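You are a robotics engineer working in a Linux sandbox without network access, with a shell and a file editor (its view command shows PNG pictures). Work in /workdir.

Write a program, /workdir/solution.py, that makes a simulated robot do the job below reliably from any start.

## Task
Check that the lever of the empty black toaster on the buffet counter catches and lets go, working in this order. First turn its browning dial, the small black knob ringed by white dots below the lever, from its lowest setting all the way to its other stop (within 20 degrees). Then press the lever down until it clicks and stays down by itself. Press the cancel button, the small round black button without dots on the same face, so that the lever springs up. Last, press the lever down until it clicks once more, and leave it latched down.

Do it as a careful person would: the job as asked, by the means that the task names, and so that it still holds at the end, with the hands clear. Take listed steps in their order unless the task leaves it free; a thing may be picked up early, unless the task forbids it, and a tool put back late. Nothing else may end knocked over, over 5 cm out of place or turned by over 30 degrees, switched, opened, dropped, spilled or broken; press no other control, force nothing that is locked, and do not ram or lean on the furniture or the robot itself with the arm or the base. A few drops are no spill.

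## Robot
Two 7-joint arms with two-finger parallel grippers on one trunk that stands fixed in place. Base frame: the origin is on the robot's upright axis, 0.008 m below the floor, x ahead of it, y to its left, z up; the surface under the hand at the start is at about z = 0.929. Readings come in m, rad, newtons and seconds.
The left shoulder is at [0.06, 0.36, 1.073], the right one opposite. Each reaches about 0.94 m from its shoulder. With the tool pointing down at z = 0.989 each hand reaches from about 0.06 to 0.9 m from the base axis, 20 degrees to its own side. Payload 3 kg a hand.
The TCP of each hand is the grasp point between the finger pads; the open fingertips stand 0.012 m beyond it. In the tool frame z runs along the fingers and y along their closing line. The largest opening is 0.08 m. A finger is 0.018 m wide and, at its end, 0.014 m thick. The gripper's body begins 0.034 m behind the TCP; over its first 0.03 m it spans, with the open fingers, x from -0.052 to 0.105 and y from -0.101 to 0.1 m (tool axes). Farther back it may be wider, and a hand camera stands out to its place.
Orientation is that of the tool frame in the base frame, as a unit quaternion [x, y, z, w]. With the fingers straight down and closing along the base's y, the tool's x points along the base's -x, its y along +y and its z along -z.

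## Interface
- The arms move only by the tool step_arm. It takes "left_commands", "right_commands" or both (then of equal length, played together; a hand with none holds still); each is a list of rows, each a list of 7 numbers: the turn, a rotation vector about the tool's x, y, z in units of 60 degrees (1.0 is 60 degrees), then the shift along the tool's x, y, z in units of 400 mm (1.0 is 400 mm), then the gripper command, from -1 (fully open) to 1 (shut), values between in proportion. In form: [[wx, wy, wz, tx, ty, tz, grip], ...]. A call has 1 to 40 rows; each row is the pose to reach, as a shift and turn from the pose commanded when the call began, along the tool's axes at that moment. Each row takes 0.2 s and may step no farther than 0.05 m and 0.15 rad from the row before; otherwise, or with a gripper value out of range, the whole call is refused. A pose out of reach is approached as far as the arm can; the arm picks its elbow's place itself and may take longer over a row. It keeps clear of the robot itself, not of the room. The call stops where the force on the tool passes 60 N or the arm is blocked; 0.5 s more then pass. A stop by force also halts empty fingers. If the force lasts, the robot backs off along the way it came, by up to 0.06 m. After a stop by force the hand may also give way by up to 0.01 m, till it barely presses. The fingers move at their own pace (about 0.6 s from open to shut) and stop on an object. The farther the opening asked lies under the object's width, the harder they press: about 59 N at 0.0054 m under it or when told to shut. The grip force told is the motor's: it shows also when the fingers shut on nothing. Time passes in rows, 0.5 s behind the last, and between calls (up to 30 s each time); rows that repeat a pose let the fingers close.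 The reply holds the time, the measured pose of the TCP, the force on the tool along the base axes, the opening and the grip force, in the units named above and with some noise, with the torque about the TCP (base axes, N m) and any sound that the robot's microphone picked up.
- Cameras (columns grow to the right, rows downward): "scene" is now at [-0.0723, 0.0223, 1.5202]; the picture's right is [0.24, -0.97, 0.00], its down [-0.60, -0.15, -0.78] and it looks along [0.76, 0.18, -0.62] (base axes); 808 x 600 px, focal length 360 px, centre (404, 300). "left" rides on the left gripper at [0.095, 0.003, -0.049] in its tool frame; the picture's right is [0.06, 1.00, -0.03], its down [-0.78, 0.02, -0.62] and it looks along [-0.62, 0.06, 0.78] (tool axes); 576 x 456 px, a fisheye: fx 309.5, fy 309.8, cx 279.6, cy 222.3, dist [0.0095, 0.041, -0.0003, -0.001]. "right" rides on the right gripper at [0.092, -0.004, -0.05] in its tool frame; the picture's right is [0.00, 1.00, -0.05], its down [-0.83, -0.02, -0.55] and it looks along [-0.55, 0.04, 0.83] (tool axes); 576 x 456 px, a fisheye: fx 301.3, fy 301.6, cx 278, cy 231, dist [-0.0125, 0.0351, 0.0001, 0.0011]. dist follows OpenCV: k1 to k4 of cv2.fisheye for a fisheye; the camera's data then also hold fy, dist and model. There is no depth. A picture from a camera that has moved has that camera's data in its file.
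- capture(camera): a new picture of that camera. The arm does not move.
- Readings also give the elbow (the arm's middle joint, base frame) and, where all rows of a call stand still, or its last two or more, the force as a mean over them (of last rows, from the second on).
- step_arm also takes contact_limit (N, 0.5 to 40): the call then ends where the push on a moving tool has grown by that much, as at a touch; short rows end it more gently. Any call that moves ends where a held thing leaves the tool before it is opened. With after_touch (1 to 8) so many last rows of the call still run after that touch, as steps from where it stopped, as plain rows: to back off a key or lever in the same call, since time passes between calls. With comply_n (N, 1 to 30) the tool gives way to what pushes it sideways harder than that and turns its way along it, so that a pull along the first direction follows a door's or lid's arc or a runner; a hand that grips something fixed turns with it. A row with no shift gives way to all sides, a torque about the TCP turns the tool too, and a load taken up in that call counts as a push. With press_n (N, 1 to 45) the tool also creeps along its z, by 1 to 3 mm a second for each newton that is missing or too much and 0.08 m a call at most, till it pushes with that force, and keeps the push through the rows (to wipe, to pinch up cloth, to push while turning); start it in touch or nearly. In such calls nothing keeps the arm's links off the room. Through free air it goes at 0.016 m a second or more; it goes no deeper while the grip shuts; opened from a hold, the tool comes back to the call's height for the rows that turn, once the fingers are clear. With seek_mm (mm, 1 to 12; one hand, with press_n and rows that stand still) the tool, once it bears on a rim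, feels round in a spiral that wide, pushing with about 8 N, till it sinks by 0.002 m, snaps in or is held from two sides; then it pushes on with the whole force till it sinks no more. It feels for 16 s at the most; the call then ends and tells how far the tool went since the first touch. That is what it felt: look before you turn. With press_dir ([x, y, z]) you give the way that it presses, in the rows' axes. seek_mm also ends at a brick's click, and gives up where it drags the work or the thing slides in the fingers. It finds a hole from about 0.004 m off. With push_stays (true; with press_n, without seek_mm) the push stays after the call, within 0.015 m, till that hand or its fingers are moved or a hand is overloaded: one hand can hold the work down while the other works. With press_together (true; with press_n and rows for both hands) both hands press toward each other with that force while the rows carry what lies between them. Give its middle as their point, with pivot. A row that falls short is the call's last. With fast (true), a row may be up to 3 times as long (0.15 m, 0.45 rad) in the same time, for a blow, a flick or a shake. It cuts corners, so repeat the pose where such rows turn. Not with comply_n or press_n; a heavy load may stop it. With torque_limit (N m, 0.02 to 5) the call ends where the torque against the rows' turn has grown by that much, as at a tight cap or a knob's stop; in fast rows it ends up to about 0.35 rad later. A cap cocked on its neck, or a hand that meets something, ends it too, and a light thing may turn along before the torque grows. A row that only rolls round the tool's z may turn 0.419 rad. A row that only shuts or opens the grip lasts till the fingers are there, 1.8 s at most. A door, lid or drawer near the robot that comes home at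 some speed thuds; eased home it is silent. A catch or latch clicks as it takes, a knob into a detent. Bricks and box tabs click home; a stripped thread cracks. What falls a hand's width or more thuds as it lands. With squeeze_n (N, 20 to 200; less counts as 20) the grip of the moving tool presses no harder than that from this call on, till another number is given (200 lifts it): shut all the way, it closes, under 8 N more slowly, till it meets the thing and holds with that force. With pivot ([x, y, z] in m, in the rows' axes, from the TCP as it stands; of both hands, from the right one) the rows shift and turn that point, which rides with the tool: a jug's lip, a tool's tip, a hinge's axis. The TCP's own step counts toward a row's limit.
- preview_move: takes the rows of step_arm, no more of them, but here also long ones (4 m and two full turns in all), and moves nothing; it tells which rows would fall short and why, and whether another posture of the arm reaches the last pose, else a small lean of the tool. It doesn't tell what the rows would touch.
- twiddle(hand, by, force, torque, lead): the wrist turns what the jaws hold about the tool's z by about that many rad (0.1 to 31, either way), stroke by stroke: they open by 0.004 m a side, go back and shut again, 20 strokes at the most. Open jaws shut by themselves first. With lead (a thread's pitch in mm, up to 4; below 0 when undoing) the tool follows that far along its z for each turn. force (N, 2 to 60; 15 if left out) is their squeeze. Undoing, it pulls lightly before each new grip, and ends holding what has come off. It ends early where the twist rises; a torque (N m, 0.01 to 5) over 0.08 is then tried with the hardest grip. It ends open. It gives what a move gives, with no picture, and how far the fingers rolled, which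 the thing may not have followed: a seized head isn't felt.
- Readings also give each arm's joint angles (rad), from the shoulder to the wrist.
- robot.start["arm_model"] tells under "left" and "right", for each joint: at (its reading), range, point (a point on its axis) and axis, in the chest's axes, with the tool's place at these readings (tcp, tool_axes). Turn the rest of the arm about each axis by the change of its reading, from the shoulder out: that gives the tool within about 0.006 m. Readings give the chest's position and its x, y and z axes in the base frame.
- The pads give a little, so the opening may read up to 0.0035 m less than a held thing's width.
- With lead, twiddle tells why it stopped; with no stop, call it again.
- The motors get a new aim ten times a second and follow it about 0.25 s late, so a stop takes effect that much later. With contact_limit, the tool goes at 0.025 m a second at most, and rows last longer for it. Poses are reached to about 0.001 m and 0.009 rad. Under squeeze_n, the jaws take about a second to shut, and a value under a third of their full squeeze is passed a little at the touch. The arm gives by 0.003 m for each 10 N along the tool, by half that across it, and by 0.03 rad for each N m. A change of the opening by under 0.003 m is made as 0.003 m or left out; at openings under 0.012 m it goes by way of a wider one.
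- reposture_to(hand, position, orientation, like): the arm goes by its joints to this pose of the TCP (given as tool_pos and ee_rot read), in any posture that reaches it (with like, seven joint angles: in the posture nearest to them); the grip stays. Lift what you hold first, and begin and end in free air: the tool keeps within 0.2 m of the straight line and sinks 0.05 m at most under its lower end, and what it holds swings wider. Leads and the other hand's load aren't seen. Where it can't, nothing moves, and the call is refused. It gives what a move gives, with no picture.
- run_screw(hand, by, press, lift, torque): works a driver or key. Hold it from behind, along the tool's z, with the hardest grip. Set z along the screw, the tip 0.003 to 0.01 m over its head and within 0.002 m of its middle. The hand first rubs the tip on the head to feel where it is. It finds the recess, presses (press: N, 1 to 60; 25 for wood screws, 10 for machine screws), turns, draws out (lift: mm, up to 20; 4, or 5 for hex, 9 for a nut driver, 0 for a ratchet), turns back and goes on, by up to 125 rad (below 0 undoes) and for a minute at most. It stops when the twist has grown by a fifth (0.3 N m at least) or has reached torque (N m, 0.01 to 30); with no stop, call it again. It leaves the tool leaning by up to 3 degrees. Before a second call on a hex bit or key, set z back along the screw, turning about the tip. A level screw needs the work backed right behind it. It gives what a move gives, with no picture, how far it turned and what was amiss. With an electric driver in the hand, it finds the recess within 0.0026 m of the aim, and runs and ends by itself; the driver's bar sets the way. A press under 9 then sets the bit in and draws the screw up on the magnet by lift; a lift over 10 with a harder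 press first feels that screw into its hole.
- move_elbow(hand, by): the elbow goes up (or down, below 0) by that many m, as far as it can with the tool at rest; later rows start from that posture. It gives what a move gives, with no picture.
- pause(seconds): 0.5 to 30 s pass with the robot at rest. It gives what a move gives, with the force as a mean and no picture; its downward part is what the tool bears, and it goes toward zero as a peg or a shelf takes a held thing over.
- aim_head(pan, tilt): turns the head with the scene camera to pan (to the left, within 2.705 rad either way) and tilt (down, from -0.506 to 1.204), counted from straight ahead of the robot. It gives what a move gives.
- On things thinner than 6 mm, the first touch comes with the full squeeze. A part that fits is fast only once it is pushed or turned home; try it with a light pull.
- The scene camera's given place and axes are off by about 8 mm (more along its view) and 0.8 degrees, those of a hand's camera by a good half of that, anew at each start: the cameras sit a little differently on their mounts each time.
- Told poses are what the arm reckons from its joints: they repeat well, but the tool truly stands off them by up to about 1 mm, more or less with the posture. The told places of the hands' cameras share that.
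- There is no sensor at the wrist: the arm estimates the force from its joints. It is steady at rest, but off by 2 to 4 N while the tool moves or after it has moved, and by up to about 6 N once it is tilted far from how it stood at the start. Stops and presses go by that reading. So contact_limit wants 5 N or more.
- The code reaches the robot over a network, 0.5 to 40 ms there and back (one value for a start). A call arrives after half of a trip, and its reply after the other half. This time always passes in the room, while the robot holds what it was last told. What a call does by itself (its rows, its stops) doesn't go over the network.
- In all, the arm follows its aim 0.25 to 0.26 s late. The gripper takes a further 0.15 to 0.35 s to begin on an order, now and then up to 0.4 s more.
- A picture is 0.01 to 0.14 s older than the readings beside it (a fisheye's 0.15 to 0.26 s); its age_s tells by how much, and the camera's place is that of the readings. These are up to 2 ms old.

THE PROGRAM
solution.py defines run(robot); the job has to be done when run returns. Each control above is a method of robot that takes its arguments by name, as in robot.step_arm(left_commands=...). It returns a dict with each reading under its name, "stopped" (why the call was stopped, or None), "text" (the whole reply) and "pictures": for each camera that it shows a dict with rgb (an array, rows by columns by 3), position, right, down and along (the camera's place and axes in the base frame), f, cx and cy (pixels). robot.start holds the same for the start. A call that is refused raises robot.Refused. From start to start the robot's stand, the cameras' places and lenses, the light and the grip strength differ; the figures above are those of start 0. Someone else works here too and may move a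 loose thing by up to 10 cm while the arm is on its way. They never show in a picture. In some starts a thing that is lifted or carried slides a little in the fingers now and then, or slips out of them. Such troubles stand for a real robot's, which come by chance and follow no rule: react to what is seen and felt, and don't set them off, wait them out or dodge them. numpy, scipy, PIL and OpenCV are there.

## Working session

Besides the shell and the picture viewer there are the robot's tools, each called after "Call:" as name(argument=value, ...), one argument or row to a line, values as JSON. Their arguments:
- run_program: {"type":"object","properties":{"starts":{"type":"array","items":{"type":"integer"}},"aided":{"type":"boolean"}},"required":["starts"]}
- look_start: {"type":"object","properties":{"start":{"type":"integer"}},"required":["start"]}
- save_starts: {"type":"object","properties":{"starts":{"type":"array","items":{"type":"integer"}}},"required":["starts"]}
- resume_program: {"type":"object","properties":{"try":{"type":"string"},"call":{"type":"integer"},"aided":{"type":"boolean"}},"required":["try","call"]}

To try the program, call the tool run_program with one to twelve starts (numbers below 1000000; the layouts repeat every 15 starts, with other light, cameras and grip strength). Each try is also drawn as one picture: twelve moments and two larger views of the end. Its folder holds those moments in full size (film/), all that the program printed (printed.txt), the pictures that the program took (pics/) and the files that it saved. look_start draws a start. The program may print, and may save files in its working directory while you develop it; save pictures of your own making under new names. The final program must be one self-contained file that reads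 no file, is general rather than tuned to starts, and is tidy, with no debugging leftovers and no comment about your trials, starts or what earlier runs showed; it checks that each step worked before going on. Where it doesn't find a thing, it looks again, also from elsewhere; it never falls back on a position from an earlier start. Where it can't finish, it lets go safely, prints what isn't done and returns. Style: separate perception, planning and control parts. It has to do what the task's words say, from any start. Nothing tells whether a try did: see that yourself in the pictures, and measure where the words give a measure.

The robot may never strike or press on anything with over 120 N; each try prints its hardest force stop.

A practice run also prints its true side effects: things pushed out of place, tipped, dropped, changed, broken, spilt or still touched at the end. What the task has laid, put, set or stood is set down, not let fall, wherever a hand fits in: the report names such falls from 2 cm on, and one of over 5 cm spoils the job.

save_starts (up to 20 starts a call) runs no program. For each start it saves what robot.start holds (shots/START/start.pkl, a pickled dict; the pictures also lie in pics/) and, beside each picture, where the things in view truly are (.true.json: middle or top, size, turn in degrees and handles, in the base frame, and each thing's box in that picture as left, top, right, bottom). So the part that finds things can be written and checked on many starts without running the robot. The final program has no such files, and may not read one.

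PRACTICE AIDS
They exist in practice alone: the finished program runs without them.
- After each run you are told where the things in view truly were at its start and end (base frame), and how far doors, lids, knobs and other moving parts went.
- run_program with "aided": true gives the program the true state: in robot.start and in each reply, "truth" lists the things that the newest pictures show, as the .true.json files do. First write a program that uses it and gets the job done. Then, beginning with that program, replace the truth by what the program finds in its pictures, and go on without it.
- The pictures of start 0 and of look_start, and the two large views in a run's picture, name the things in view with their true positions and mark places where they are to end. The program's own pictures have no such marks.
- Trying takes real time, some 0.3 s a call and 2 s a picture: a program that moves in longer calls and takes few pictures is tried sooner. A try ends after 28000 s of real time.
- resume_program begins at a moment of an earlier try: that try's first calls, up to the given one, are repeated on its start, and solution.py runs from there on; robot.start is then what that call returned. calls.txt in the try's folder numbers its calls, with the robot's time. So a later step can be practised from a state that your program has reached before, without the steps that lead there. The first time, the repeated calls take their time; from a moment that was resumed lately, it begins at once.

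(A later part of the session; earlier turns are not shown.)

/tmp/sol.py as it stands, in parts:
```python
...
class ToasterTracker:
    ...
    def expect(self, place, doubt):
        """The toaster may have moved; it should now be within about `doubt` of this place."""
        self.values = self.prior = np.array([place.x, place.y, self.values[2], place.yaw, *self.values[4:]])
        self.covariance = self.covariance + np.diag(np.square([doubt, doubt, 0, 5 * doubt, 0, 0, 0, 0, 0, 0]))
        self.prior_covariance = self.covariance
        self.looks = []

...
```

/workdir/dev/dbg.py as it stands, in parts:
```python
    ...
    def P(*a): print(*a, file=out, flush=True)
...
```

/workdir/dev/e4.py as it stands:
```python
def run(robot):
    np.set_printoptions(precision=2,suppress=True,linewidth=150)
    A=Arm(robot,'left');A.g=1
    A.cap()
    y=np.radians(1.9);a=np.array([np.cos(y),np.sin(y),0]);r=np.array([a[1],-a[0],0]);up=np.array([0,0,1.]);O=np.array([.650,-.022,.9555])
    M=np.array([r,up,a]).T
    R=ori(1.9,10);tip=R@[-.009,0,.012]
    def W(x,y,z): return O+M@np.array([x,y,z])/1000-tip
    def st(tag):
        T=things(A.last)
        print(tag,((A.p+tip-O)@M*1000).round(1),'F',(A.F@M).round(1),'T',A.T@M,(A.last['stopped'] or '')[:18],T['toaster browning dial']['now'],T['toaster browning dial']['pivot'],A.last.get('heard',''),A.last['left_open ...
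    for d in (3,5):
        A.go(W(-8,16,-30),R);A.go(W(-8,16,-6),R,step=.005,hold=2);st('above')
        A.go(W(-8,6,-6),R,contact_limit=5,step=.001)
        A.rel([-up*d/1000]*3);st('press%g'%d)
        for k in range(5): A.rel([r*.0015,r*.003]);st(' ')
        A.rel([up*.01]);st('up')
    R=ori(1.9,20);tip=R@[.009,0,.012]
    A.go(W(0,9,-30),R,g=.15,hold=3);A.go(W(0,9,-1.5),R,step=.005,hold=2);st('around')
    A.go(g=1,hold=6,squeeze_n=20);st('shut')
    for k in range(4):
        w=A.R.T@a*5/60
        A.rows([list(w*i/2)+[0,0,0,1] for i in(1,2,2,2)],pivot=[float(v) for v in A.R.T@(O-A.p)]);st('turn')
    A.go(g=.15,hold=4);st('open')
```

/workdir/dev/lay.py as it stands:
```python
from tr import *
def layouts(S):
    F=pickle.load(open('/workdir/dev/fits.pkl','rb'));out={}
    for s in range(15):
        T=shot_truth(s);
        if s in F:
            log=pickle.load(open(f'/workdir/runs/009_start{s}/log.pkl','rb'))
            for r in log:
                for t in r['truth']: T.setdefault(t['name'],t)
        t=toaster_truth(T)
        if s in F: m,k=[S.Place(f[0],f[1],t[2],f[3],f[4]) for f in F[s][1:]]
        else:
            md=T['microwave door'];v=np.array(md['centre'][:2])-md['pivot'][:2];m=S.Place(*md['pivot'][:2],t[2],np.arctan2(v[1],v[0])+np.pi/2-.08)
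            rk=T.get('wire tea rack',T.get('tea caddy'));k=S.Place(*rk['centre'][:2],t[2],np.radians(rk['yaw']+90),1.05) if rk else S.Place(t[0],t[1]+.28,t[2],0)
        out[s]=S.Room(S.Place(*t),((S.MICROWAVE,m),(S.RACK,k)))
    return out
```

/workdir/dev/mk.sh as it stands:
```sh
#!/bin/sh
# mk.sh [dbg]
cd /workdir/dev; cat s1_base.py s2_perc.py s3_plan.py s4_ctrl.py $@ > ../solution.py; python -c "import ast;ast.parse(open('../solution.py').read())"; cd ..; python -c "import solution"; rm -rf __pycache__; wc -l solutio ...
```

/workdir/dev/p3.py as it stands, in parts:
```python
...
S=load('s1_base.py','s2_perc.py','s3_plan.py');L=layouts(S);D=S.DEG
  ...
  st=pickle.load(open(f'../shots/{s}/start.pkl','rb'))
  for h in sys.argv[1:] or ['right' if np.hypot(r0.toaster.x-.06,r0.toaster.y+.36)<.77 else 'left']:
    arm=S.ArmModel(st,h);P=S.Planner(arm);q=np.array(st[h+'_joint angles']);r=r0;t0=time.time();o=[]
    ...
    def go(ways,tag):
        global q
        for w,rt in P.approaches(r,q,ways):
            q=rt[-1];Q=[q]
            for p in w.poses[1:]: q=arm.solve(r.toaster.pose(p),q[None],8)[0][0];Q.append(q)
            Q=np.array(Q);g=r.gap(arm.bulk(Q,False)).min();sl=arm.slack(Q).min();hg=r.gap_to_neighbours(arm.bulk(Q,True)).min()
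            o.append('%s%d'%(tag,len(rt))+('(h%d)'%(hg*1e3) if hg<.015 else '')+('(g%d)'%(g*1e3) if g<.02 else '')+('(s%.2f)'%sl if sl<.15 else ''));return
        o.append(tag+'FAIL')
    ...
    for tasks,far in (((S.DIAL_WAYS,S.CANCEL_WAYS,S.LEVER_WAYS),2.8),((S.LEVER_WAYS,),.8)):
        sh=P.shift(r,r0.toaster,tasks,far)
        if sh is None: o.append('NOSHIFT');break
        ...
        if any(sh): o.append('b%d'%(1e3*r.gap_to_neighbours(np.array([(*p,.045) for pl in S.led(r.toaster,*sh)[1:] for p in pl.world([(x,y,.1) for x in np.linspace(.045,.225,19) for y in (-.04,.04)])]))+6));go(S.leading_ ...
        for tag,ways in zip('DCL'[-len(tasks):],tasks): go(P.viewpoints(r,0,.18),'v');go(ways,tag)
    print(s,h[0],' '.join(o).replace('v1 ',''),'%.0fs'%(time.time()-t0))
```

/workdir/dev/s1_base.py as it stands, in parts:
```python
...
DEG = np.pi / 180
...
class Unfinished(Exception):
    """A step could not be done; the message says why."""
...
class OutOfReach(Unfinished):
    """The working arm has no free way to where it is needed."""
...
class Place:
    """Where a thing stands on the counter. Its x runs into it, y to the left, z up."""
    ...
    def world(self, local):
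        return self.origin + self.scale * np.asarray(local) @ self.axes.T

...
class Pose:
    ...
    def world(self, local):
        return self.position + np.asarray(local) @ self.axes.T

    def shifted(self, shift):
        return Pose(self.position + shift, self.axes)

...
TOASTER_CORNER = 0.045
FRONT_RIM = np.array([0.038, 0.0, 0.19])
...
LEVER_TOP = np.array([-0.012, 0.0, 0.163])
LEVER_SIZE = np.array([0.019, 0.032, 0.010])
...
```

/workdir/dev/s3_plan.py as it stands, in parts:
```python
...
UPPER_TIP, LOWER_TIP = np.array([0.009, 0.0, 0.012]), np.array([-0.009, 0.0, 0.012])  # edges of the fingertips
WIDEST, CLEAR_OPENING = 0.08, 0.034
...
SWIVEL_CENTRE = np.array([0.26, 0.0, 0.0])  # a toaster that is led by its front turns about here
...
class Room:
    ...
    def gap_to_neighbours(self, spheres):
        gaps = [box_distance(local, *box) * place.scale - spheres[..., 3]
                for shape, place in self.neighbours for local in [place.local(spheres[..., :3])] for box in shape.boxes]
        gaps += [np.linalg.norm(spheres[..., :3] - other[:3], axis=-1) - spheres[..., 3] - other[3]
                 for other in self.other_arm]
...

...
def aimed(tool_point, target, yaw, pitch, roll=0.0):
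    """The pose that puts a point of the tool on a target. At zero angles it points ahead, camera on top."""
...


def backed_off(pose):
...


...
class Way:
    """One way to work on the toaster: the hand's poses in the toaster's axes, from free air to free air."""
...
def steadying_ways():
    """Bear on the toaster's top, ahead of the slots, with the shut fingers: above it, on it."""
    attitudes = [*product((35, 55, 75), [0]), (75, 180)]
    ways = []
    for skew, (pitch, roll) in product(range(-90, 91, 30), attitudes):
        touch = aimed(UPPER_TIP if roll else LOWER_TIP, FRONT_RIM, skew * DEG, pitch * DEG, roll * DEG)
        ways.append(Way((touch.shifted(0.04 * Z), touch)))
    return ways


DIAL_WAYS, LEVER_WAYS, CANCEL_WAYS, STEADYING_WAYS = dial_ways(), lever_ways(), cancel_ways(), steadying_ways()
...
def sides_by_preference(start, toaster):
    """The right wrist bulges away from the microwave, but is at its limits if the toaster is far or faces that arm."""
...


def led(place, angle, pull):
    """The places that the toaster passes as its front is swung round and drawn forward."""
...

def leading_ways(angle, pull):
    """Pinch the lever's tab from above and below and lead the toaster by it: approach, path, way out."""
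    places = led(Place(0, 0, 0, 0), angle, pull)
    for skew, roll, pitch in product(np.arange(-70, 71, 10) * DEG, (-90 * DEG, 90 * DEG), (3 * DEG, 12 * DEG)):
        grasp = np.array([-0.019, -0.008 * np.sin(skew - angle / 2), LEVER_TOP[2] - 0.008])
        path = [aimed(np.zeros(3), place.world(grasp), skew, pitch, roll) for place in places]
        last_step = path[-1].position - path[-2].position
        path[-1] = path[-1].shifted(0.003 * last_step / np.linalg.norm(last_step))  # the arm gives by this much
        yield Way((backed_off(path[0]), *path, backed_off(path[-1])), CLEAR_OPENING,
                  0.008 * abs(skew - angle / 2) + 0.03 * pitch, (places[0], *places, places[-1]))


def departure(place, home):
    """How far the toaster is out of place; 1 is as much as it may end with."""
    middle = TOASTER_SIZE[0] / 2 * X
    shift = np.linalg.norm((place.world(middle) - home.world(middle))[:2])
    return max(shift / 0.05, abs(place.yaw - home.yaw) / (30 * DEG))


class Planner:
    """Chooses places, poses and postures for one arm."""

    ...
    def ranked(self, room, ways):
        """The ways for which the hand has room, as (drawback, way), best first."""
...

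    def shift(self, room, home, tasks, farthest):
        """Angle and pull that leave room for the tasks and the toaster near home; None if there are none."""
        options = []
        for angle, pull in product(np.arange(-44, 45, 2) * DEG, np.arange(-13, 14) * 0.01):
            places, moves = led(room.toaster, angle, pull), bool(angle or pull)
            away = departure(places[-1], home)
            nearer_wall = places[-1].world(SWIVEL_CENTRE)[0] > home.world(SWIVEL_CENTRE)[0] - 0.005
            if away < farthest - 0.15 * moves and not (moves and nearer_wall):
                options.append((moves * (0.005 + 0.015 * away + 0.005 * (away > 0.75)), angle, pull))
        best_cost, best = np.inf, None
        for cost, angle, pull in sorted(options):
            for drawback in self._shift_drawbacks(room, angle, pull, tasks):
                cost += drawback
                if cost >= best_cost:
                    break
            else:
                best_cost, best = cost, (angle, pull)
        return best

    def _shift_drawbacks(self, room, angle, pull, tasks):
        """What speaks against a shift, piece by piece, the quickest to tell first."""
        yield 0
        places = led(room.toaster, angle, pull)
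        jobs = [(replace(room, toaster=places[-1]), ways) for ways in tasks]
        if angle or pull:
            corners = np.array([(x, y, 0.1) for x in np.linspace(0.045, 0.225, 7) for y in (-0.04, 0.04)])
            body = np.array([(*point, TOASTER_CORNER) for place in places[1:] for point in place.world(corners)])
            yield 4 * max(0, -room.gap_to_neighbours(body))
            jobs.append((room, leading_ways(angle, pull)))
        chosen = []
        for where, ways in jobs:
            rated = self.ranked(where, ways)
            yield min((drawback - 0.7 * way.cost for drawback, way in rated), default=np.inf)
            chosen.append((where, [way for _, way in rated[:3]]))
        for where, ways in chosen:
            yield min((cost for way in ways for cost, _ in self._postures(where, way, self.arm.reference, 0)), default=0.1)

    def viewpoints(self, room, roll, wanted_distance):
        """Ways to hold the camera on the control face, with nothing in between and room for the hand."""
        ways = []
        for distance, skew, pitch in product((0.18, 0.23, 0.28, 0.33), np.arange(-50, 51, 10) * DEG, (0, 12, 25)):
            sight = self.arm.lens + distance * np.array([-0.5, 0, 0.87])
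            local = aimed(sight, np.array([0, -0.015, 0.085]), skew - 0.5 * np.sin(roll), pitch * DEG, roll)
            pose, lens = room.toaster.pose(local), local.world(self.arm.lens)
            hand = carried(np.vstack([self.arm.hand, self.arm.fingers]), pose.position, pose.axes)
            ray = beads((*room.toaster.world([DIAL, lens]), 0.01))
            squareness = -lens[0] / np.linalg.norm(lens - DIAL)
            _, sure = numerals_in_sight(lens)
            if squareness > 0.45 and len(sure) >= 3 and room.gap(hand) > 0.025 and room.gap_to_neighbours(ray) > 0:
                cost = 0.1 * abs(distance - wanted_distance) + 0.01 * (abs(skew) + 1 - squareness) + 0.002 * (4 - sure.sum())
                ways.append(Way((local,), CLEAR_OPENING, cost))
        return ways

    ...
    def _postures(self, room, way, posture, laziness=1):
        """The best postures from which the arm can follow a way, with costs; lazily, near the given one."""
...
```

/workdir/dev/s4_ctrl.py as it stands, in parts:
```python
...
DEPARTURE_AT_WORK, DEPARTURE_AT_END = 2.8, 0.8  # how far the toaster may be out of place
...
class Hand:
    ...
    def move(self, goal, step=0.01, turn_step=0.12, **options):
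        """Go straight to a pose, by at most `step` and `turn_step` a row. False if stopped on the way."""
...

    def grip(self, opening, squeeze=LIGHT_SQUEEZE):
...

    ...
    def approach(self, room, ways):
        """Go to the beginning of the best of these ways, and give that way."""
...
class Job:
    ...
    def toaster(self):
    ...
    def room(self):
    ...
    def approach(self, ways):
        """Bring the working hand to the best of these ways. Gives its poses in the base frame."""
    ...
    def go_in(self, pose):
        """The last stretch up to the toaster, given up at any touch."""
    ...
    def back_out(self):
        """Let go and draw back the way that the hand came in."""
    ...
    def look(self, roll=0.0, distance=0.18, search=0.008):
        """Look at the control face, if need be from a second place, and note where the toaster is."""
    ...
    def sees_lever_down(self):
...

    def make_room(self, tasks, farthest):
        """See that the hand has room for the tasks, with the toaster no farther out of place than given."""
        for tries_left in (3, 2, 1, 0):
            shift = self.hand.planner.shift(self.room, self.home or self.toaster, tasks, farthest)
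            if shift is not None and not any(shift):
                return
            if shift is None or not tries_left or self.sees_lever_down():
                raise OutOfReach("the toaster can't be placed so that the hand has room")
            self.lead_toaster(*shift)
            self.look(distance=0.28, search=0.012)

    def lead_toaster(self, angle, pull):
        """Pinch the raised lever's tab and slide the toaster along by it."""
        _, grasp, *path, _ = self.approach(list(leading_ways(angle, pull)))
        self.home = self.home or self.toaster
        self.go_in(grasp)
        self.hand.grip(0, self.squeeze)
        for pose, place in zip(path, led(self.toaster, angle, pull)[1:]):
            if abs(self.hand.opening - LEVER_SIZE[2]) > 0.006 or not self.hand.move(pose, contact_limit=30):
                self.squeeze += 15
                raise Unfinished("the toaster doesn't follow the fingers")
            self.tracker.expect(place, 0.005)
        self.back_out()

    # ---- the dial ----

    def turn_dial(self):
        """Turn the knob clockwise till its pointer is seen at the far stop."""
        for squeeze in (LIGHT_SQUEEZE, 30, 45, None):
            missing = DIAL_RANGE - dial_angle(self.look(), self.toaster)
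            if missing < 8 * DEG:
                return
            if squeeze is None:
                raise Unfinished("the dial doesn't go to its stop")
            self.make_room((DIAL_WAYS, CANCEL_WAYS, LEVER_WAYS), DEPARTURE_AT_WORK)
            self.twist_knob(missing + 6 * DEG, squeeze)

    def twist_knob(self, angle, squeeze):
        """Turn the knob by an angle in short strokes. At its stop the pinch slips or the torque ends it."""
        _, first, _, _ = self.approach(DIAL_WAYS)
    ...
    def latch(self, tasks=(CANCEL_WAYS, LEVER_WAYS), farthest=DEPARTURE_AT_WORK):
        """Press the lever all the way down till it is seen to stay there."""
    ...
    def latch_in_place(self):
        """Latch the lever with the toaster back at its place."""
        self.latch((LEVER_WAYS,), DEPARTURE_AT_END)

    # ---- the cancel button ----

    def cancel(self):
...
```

```bash
cd /workdir; grep -B3 -A1 REFUSED runs/019_start20/o.txt | sed 's/ F .* q/ q/' | cut -c1-120; python - <<'E'
def rep(a,b):
    global s
    assert s.count(a)==1,a
    s=s.replace(a,b)
def between(a,b,new):
    global s
    i=s.index(a);j=s.index(b,i);s=s[:i]+new+s[j:]
p='dev/s3_plan.py'; s=open(p).read()
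between('def leading_ways','def departure','''def leading_ways(angle, pull):
    """Pinch the lever's tab and lead the toaster on its rear feet: approach, grasp, path, set down, way out."""
    places = led(Place(0, 0, 0, 0), angle, pull)
    for skew, roll, pitch in product(np.arange(-70, 71, 10) * DEG, (-90 * DEG, 90 * DEG), (3 * DEG, 12 * DEG)):
        tab = np.array([-0.019, -0.008 * np.sin(skew - angle / 2), LEVER_TOP[2] - LEVER_SIZE[2] / 2])
        held = [aimed(np.zeros(3), place.world(tab), skew, pitch, roll) for place in places]
        path = [pose.shifted(0.006 * Z) for pose in held]
        yield Way((backed_off(held[0]), held[0], *path, held[-1], backed_off(held[-1])), CLEAR_OPENING,
                  0.008 * abs(skew - angle / 2) + 0.03 * pitch, (*places[:1] * 2, *places, *places[-1:] * 2))


def pushing_ways(distance):
    """Push the toaster back, low on its face where it can't tip: approach, just short of it, end, way out."""
    first, last = Place(0, 0, 0, 0), Place(distance, 0, 0, 0)
    for roll, height in ((0, 0.07), (-25, 0.075), (25, 0.075), (-50, 0.09), (50, 0.09)):
        touch = aimed(0.014 * Z, height * Z, 0, 12 * DEG, roll * DEG)
        near, end = touch.shifted(-0.005 * X), touch.shifted((distance + 0.003) * X)
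        yield Way((backed_off(near), near, end, backed_off(end)), 0.0, 0.0002 * abs(roll), (first, first, last, last))


def departure''')
s=s.replace('def departuredef departure','def departure')
between('    def shift(self','    def viewpoints','''    def shift(self, room, home, tasks, farthest):
        """Angle and pull that leave room for the tasks and the toaster near home; None if there are none.

        A pull below zero is a push that follows the swing.
        """
        options = []
        for angle, pull in product(np.arange(-44, 45, 2) * DEG, np.arange(-13, 14) * 0.01):
            end = shifted_through(room.toaster, angle, pull)[-1]
            moves, away = int(angle != 0 or pull > 0) + int(pull < 0), departure(end, home)
            if not moves:
                options.append((0.5 * max(0, away - farthest), angle, pull))
            elif end.world(SWIVEL_CENTRE)[0] < home.world(SWIVEL_CENTRE)[0] - 0.005:  # no nearer to the wall
                effort = 0.005 * moves + 0.015 * away + 0.005 * (away > 0.75)
                options.append((effort + 0.5 * max(0, away + 0.15 - farthest), angle, pull))
        best_cost, best = np.inf, None
        for cost, angle, pull in sorted(options):
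            for drawback in self._shift_drawbacks(room, angle, pull, tasks):
                cost += drawback
                if cost >= best_cost:
                    break
            else:
                best_cost, best = cost, (angle, pull)
        return best

    def _shift_drawbacks(self, room, angle, pull, tasks):
        """What speaks against a shift, piece by piece, the quickest to tell first."""
        yield 0
        places = shifted_through(room.toaster, angle, pull)
        jobs = [(replace(room, toaster=places[-1]), ways) for ways in tasks]
        if angle or pull:
            corners = np.array([(x, y, 0.1) for x in np.linspace(0.045, 0.225, 7) for y in (-0.04, 0.04)])
            body = np.array([(*point, TOASTER_CORNER) for place in places[1:] for point in place.world(corners)])
            yield 4 * max(0, -room.gap_to_neighbours(body))
        if angle or pull > 0:
            jobs.append((room, leading_ways(angle, max(pull, 0))))
        if pull < 0:
            jobs.append((replace(room, toaster=led(room.toaster, angle, 0)[-1]), pushing_ways(-pull)))
        chosen = []
        for where, ways in jobs:
            rated = self.ranked(where, ways)
            yield min((drawback - 0.7 * way.cost for drawback, way in rated), default=np.inf)
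            chosen.append((where, [way for _, way in rated[:3]]))
        for where, ways in chosen:
            costs = [cost for way in ways for cost, _ in self._postures(where, way, self.arm.reference, 0)]
            yield min(costs, default=0.1)

''')
rep('''def leading_ways''','''def shifted_through(place, angle, pull):
    """The places that the toaster passes as it is led and then, if the pull is below zero, pushed back."""
    places = led(place, angle, max(pull, 0))
    return places + led(places[-1], 0, pull)[1:] if pull < 0 else places


def leading_ways''')
rep('''        touch = aimed(UPPER_TIP if roll else LOWER_TIP, FRONT_RIM, skew * DEG, pitch * DEG, roll * DEG)
''','''        spot = FRONT_RIM - 0.035 * np.sin(skew * DEG) * Y
        touch = aimed(UPPER_TIP if roll else LOWER_TIP, spot, skew * DEG, pitch * DEG, roll * DEG)
''')
rep('range(-90, 91, 30), attitudes','range(-90, 91, 15), attitudes')
open(p,'w').write(s)
p='dev/s4_ctrl.py'; s=open(p).read()
between('    def make_room','    # ---- the dial','''    def make_room(self, tasks, farthest):
        """See that the hand has room for the tasks, with the toaster no farther out of place than given."""
        for tries_left in (4, 3, 2, 1, 0):
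            shift = self.hand.planner.shift(self.room, self.home or self.toaster, tasks, farthest)
            if shift is not None and not any(shift):
                return
            if shift is None or not tries_left or self.sees_lever_down():
                raise OutOfReach("the toaster can't be placed so that the hand has room")
            angle, pull = shift
            self.home = self.home or self.toaster
            if angle or pull > 0:
                self.lead_toaster(angle, max(pull, 0))
            else:
                self.push_toaster(-pull)
            self.look(distance=0.28, search=0.012)

    def lead_toaster(self, angle, pull):
        """Take the weight of the toaster's front by the raised lever's tab, and lead it along."""
        _, grasp, *path, set_down, _ = self.approach(list(leading_ways(angle, pull)))
        self.go_in(grasp)
        self.hand.grip(0, self.squeeze)
        for pose, place in zip(path, led(self.toaster, angle, pull)):
            if abs(self.hand.opening - LEVER_SIZE[2] - 0.002) > 0.006 or not self.hand.move(pose, contact_limit=30):
                self.hand.move(self.hand.aim.shifted((set_down.position - self.hand.aim.position) * Z))
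                self.squeeze += 15
                raise Unfinished("the toaster doesn't follow the fingers")
            self.tracker.expect(place, 0.005)
        self.hand.move(set_down)
        self.back_out()

    def push_toaster(self, distance):
        _, near, end, _ = self.approach(list(pushing_ways(distance)))
        self.go_in(near)
        if not self.hand.move(end, contact_limit=35):
            raise Unfinished("the toaster doesn't slide back")
        self.tracker.expect(led(self.toaster, 0, -distance)[-1], 0.01)
        self.back_out()

''')
rep('''        self.latch((LEVER_WAYS,), DEPARTURE_AT_END)
''','''        self.latch((LEVER_WAYS,), DEPARTURE_AT_END)
        if departure(self.toaster, self.home) > 1:
            print("Not done: the toaster is not back where it stood at first.")
''')
open(p,'w').write(s)
p='dev/p3.py'; s=open(p).read()
rep("['right' if np.hypot(r0.toaster.x-.06,r0.toaster.y+.36)<.77 else 'left']","S.sides_by_preference(st,r0.toaster)[:1]")
between("        sh=P.shift","        for tag,ways","""        for k in range(4):
            sh=P.shift(r,r0.toaster,tasks,far)
            if sh is None: o.append('NOSHIFT');break
            if not any(sh): break
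            o.append('[%d %d]'%(round(sh[0]/D),round(sh[1]*1e3)))
            if sh[0] or sh[1]>0: sh=(sh[0],max(sh[1],0));go(S.leading_ways(*sh),'S')
            else: go(S.pushing_ways(-sh[1]),'P')
            o.append('b%d'%(1e3*r.gap_to_neighbours(np.array([(*p,.045) for pl in S.led(r.toaster,*sh)[1:] for p in pl.world([(x,y,.1) for x in np.linspace(.045,.225,19) for y in (-.04,.04)])]))+6))
            r=S.replace(r,toaster=S.led(r.toaster,*sh)[-1]);o.append('dep%.1f'%S.departure(r.toaster,r0.toaster))
""")
open(p,'w').write(s)
E
dev/mk.sh dbg.py; cd dev; python p3.py
```

```text
   step l 386.9 {'squeeze_n': 20} [558.  244.7 977.2] q [ 0.01 -0.08  0.3   2.59 -2.39  0.65 -0.42]  
   paus l 387.9  [558.  244.7 977.2] q [ 0.01 -0.08  0.3   2.59 -2.39  0.65 -0.42]  
   repo r 389.9  [ 200.  -579.9 1490.1] q [ 0.3  -0.68 -0.47  1.33 -0.42  2.38 -0.39]  
REFUSED reposture_to it found no way there; nothing moved
   repo r 392.3  [ 101.7 -500.7 1589.8] q [ 0.04 -0.47 -0.2   0.76 -0.53  2.69 -0.65]  
REFUSED reposture_to it found no way there; nothing moved
   repo r 394.8  [ 200.5 -579.8 1489.6] q [ 0.29 -0.67 -0.46  1.33 -0.41  2.38 -0.39]  
1283 solution.py
0 l v2 v3 [-12 20] S5 b44 dep0.7 v2 D3(h14)(s0.11) C1 L1 L1 10s
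1 r v3 D3 C1 L1 L1 4s
2 r v3 v7 [-12 10] S1 b23 dep0.6 v2 D1 C1 L1 L1 8s
3 r v3 [-6 10] S1 b45 dep0.3 v2 D1 C1(h14) L1 L1 9s
4 r v3 v2 [-2 10] S2 b24 dep0.2 v2 D1 C1 L1 L1 7s
5 l v2 v3 [-26 50] S5(h11) b10 dep1.5 v2 D1 C1 L1 [12 -40] S4 b21 dep1.2 [0 -40] P1 b51 dep0.6 L3 18s
6 r v5 [-2 10] S2 b42 dep0.2 v2 D1 C1 L1 L1 7s
7 r v3 D3(h10) C1 L1 L1 4s
8 r v3 v6 [-10 10] S1 b20 dep0.5 v2 D1 C1 L1 L1 7s
9 r v3 v2 v3 [8 10] S1 b35 dep0.4 v2 D1 C1 L1 L1 9s
10 l v2 [-6 120] S5 b9 dep2.4 v2 D1 C1 L1 [0 -100] P2(h12) b9 dep0.4 v3 L3 15s
11 r v5 v4 [-8 20] S1 b3 dep0.5 v2 D1(h8) C1(h13) L1 L1 6s
12 l v2 v3 [-14 10] S3 b40 dep0.6 v2 D1 C1 L1 L1 7s
13 l v5 v7 [38 10] S6(h0) b12 dep1.6 v2 D1 C1 L1 [-28 0] S2 b18 dep0.5 v2 L3 31s
14 l v2 v2 [30 20] S4(h6) b10 dep1.4 v2 D1 C1 L1 [-20 0] S4 b14 dep0.6 v2 L3 23s
```

```bash
cd /workdir; cat dev/mk.sh; cat dev/dbg.py; cat dev/rep.py; wc -l dev/s*.py solution.py
```

```text
#!/bin/sh
# mk.sh [dbg]
cd /workdir/dev; cat s1_base.py s2_perc.py s3_plan.py s4_ctrl.py $@ > ../solution.py; python -c "import ast;ast.parse(open('../solution.py').read())"; cd ..; python -c "import solution"; rm -rf __pycache__; wc -l solution.py


# ---- DEBUG WRAPPER (not in final) ----
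import pickle, time
_run = run
def run(robot):
    np.set_printoptions(precision=2, suppress=True, linewidth=170)
    out = open('o.txt', 'w'); LOG = []; T = {}; J = []
    def P(*a): print(*a, file=out, flush=True)
    def tt():
        if 'toaster browning dial' not in T or 'toaster lever' not in T: return None
        d = T['toaster browning dial']; yaw = np.arctan2(d['axis'][1], d['axis'][0])
        L = np.array(T['toaster lever']['centre'][:2]) - T['toaster lever']['handles'][0][:2]; yaw = (yaw + np.arctan2(L[1], L[0])) / 2
        p = d['pivot']; return np.array([p[0] - .03 * np.sin(yaw), p[1] + .03 * np.cos(yaw), p[2] - .038, yaw])
    class R:
        start = robot.start; Refused = robot.Refused
        def __getattr__(s, n):
            def f(**k):
                try: r = getattr(robot, n)(**k)
                except robot.Refused as e: P('REFUSED', n, str(e)[:200]); raise
                for t in r.get('truth') or []: T[t['name']] = t
                h = k.get('hand') or ('left' if 'left_commands' in k else 'right' if 'right_commands' in k else J[0].hand.side if J and J[0].hand else None)
                if h and n != 'capture':
                    o = {a: b for a, b in k.items() if a in ('contact_limit', 'torque_limit', 'squeeze_n', 'press_n')}
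                    P('  ', n[:4], h[0], '%.1f' % r['t'], o or '', np.array(r[h + '_tool_pos']) * 1e3, 'F', np.array(r[h + '_force']), 'M', np.array(r[h + '_wrist_torque']), r[h + '_opening'], 'q', np.array(r[h + '_joint angles']), r['stopped'] or '', r.get('heard', ''))
                return r
            return f
    def wrap(cls, name, after):
        f = getattr(cls, name)
        def g(s, *a, **k):
            r = f(s, *a, **k); after(s, a, r); return r
        setattr(cls, name, g)
    wrap(Job, '__init__', lambda s, a, r: J.append(s))
    def added(s, a, r):
        t = tt(); LOG.append(dict(pic=a[0], values=s.values, ok=r, truth=dict(T), t=t, fresh=len(s.looks) <= 1))
        n = s.looks[-1][1] if r else []
        P('LOOK', len(LOG) - 1, r, len(n), 'err', None if t is None else (s.values[:4] - t) * (1e3, 1e3, 1e3, 57.3), 'at', s.values[:4] * (1e3, 1e3, 1e3, 57.3), 'mnt', s.values[4:] * 1e3)
    wrap(ToasterTracker, 'add', added)
    wrap(ToasterTracker, 'expect', lambda s, a, r: P('EXPECT', s.values[:4] * (1e3, 1e3, 1e3, 57.3)))
    wrap(Planner, 'shift', lambda s, a, r: P('SHIFT', r and (round(r[0] / DEG), round(r[1] * 1e3)), 'dep %.2f' % departure(a[0].toaster, a[1]), [[round(c * 1e3) for c, _ in s.ranked(a[0], w)[:1]] for w in a[2]]))
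    for name in ('survey', 'make_room', 'turn_dial', 'latch', 'cancel', 'press_button_steadied', 'tap_button'): wrap(Job, name, lambda s, a, r, name=name: P('DONE', name))
    G = globals()
    for name, key in (('dial_angle', 'toaster browning dial'), ('lever_is_down', 'toaster lever')):
        def g(*a, f=G[name], name=name, key=key):
            r = f(*a); P('SEE', name, r, T.get(key, {}).get('now')); return r
        G[name] = g
    fn = find_neighbour
    def g2(*a):
        p, sc = fn(*a); P('NEIGH', p.origin * 1e3, round(p.yaw / DEG), '%.2f score %.3f' % (p.scale, sc)); return p, sc
    G['find_neighbour'] = g2
    try: _run(R())
    finally: pickle.dump(LOG, open('log.pkl', 'wb'))
import sys,glob,re,pickle,numpy as np
for d in sorted(glob.glob(f'/workdir/runs/{sys.argv[1]}_start*'),key=lambda d:int(d.split('start')[1])):
    L=open(d+'/o.txt').read().split('\n');o=[]
    for l in L:
        if l.startswith('SHIFT'): o.append(re.sub(r' |\[\[.*','',l[5:]).replace('dep',''))
        elif l.startswith('SEE dial'): a=l.split();o.append('D%d/%s'%(round(float(a[2])*57.3),a[3]))
        elif l.startswith('SEE lever'): a=l.split();o.append(('v' if a[2]=='True' else '^')+('' if a[3]=='None' or (a[2]=='True')==(float(a[3])>.03) else 'WRONG'))
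        elif l.startswith('LOOK') and 'False' in l: o.append('LOST'+l.split()[1])
        elif l.startswith('REFUSED'): o.append('REF')
        elif l.startswith('DONE press'): o.append('HELD')
        elif l.startswith('DONE tap'): o.append('TAP')
        elif 'stopped' in l: o.append('STOP')
        elif 'pop' in l: o.append('pop')
    E=[np.array(re.search(r'err \[(.*?)\]',l).group(1).split(),float) for l in L if l.startswith('LOOK') and 'err [' in l][6:]
    F=[np.linalg.norm(np.array(re.search(r'F \[(.*?)\]',l).group(1).split(),float)) for l in L if ' F [' in l]
    sc=[float(l.split()[-1]) for l in L if l.startswith('NEIGH')]
    print(d.split('start')[1],' '.join(o),'| F%.0f'%max(F),'sc%.2f'%min(sc or [0]),np.abs(E).max(0).round(1) if E else '')
   174 dev/s1_base.py
   293 dev/s2_perc.py
   394 dev/s3_plan.py
   370 dev/s4_ctrl.py
     9 dev/sh.py
  1283 solution.py
  2523 total
```

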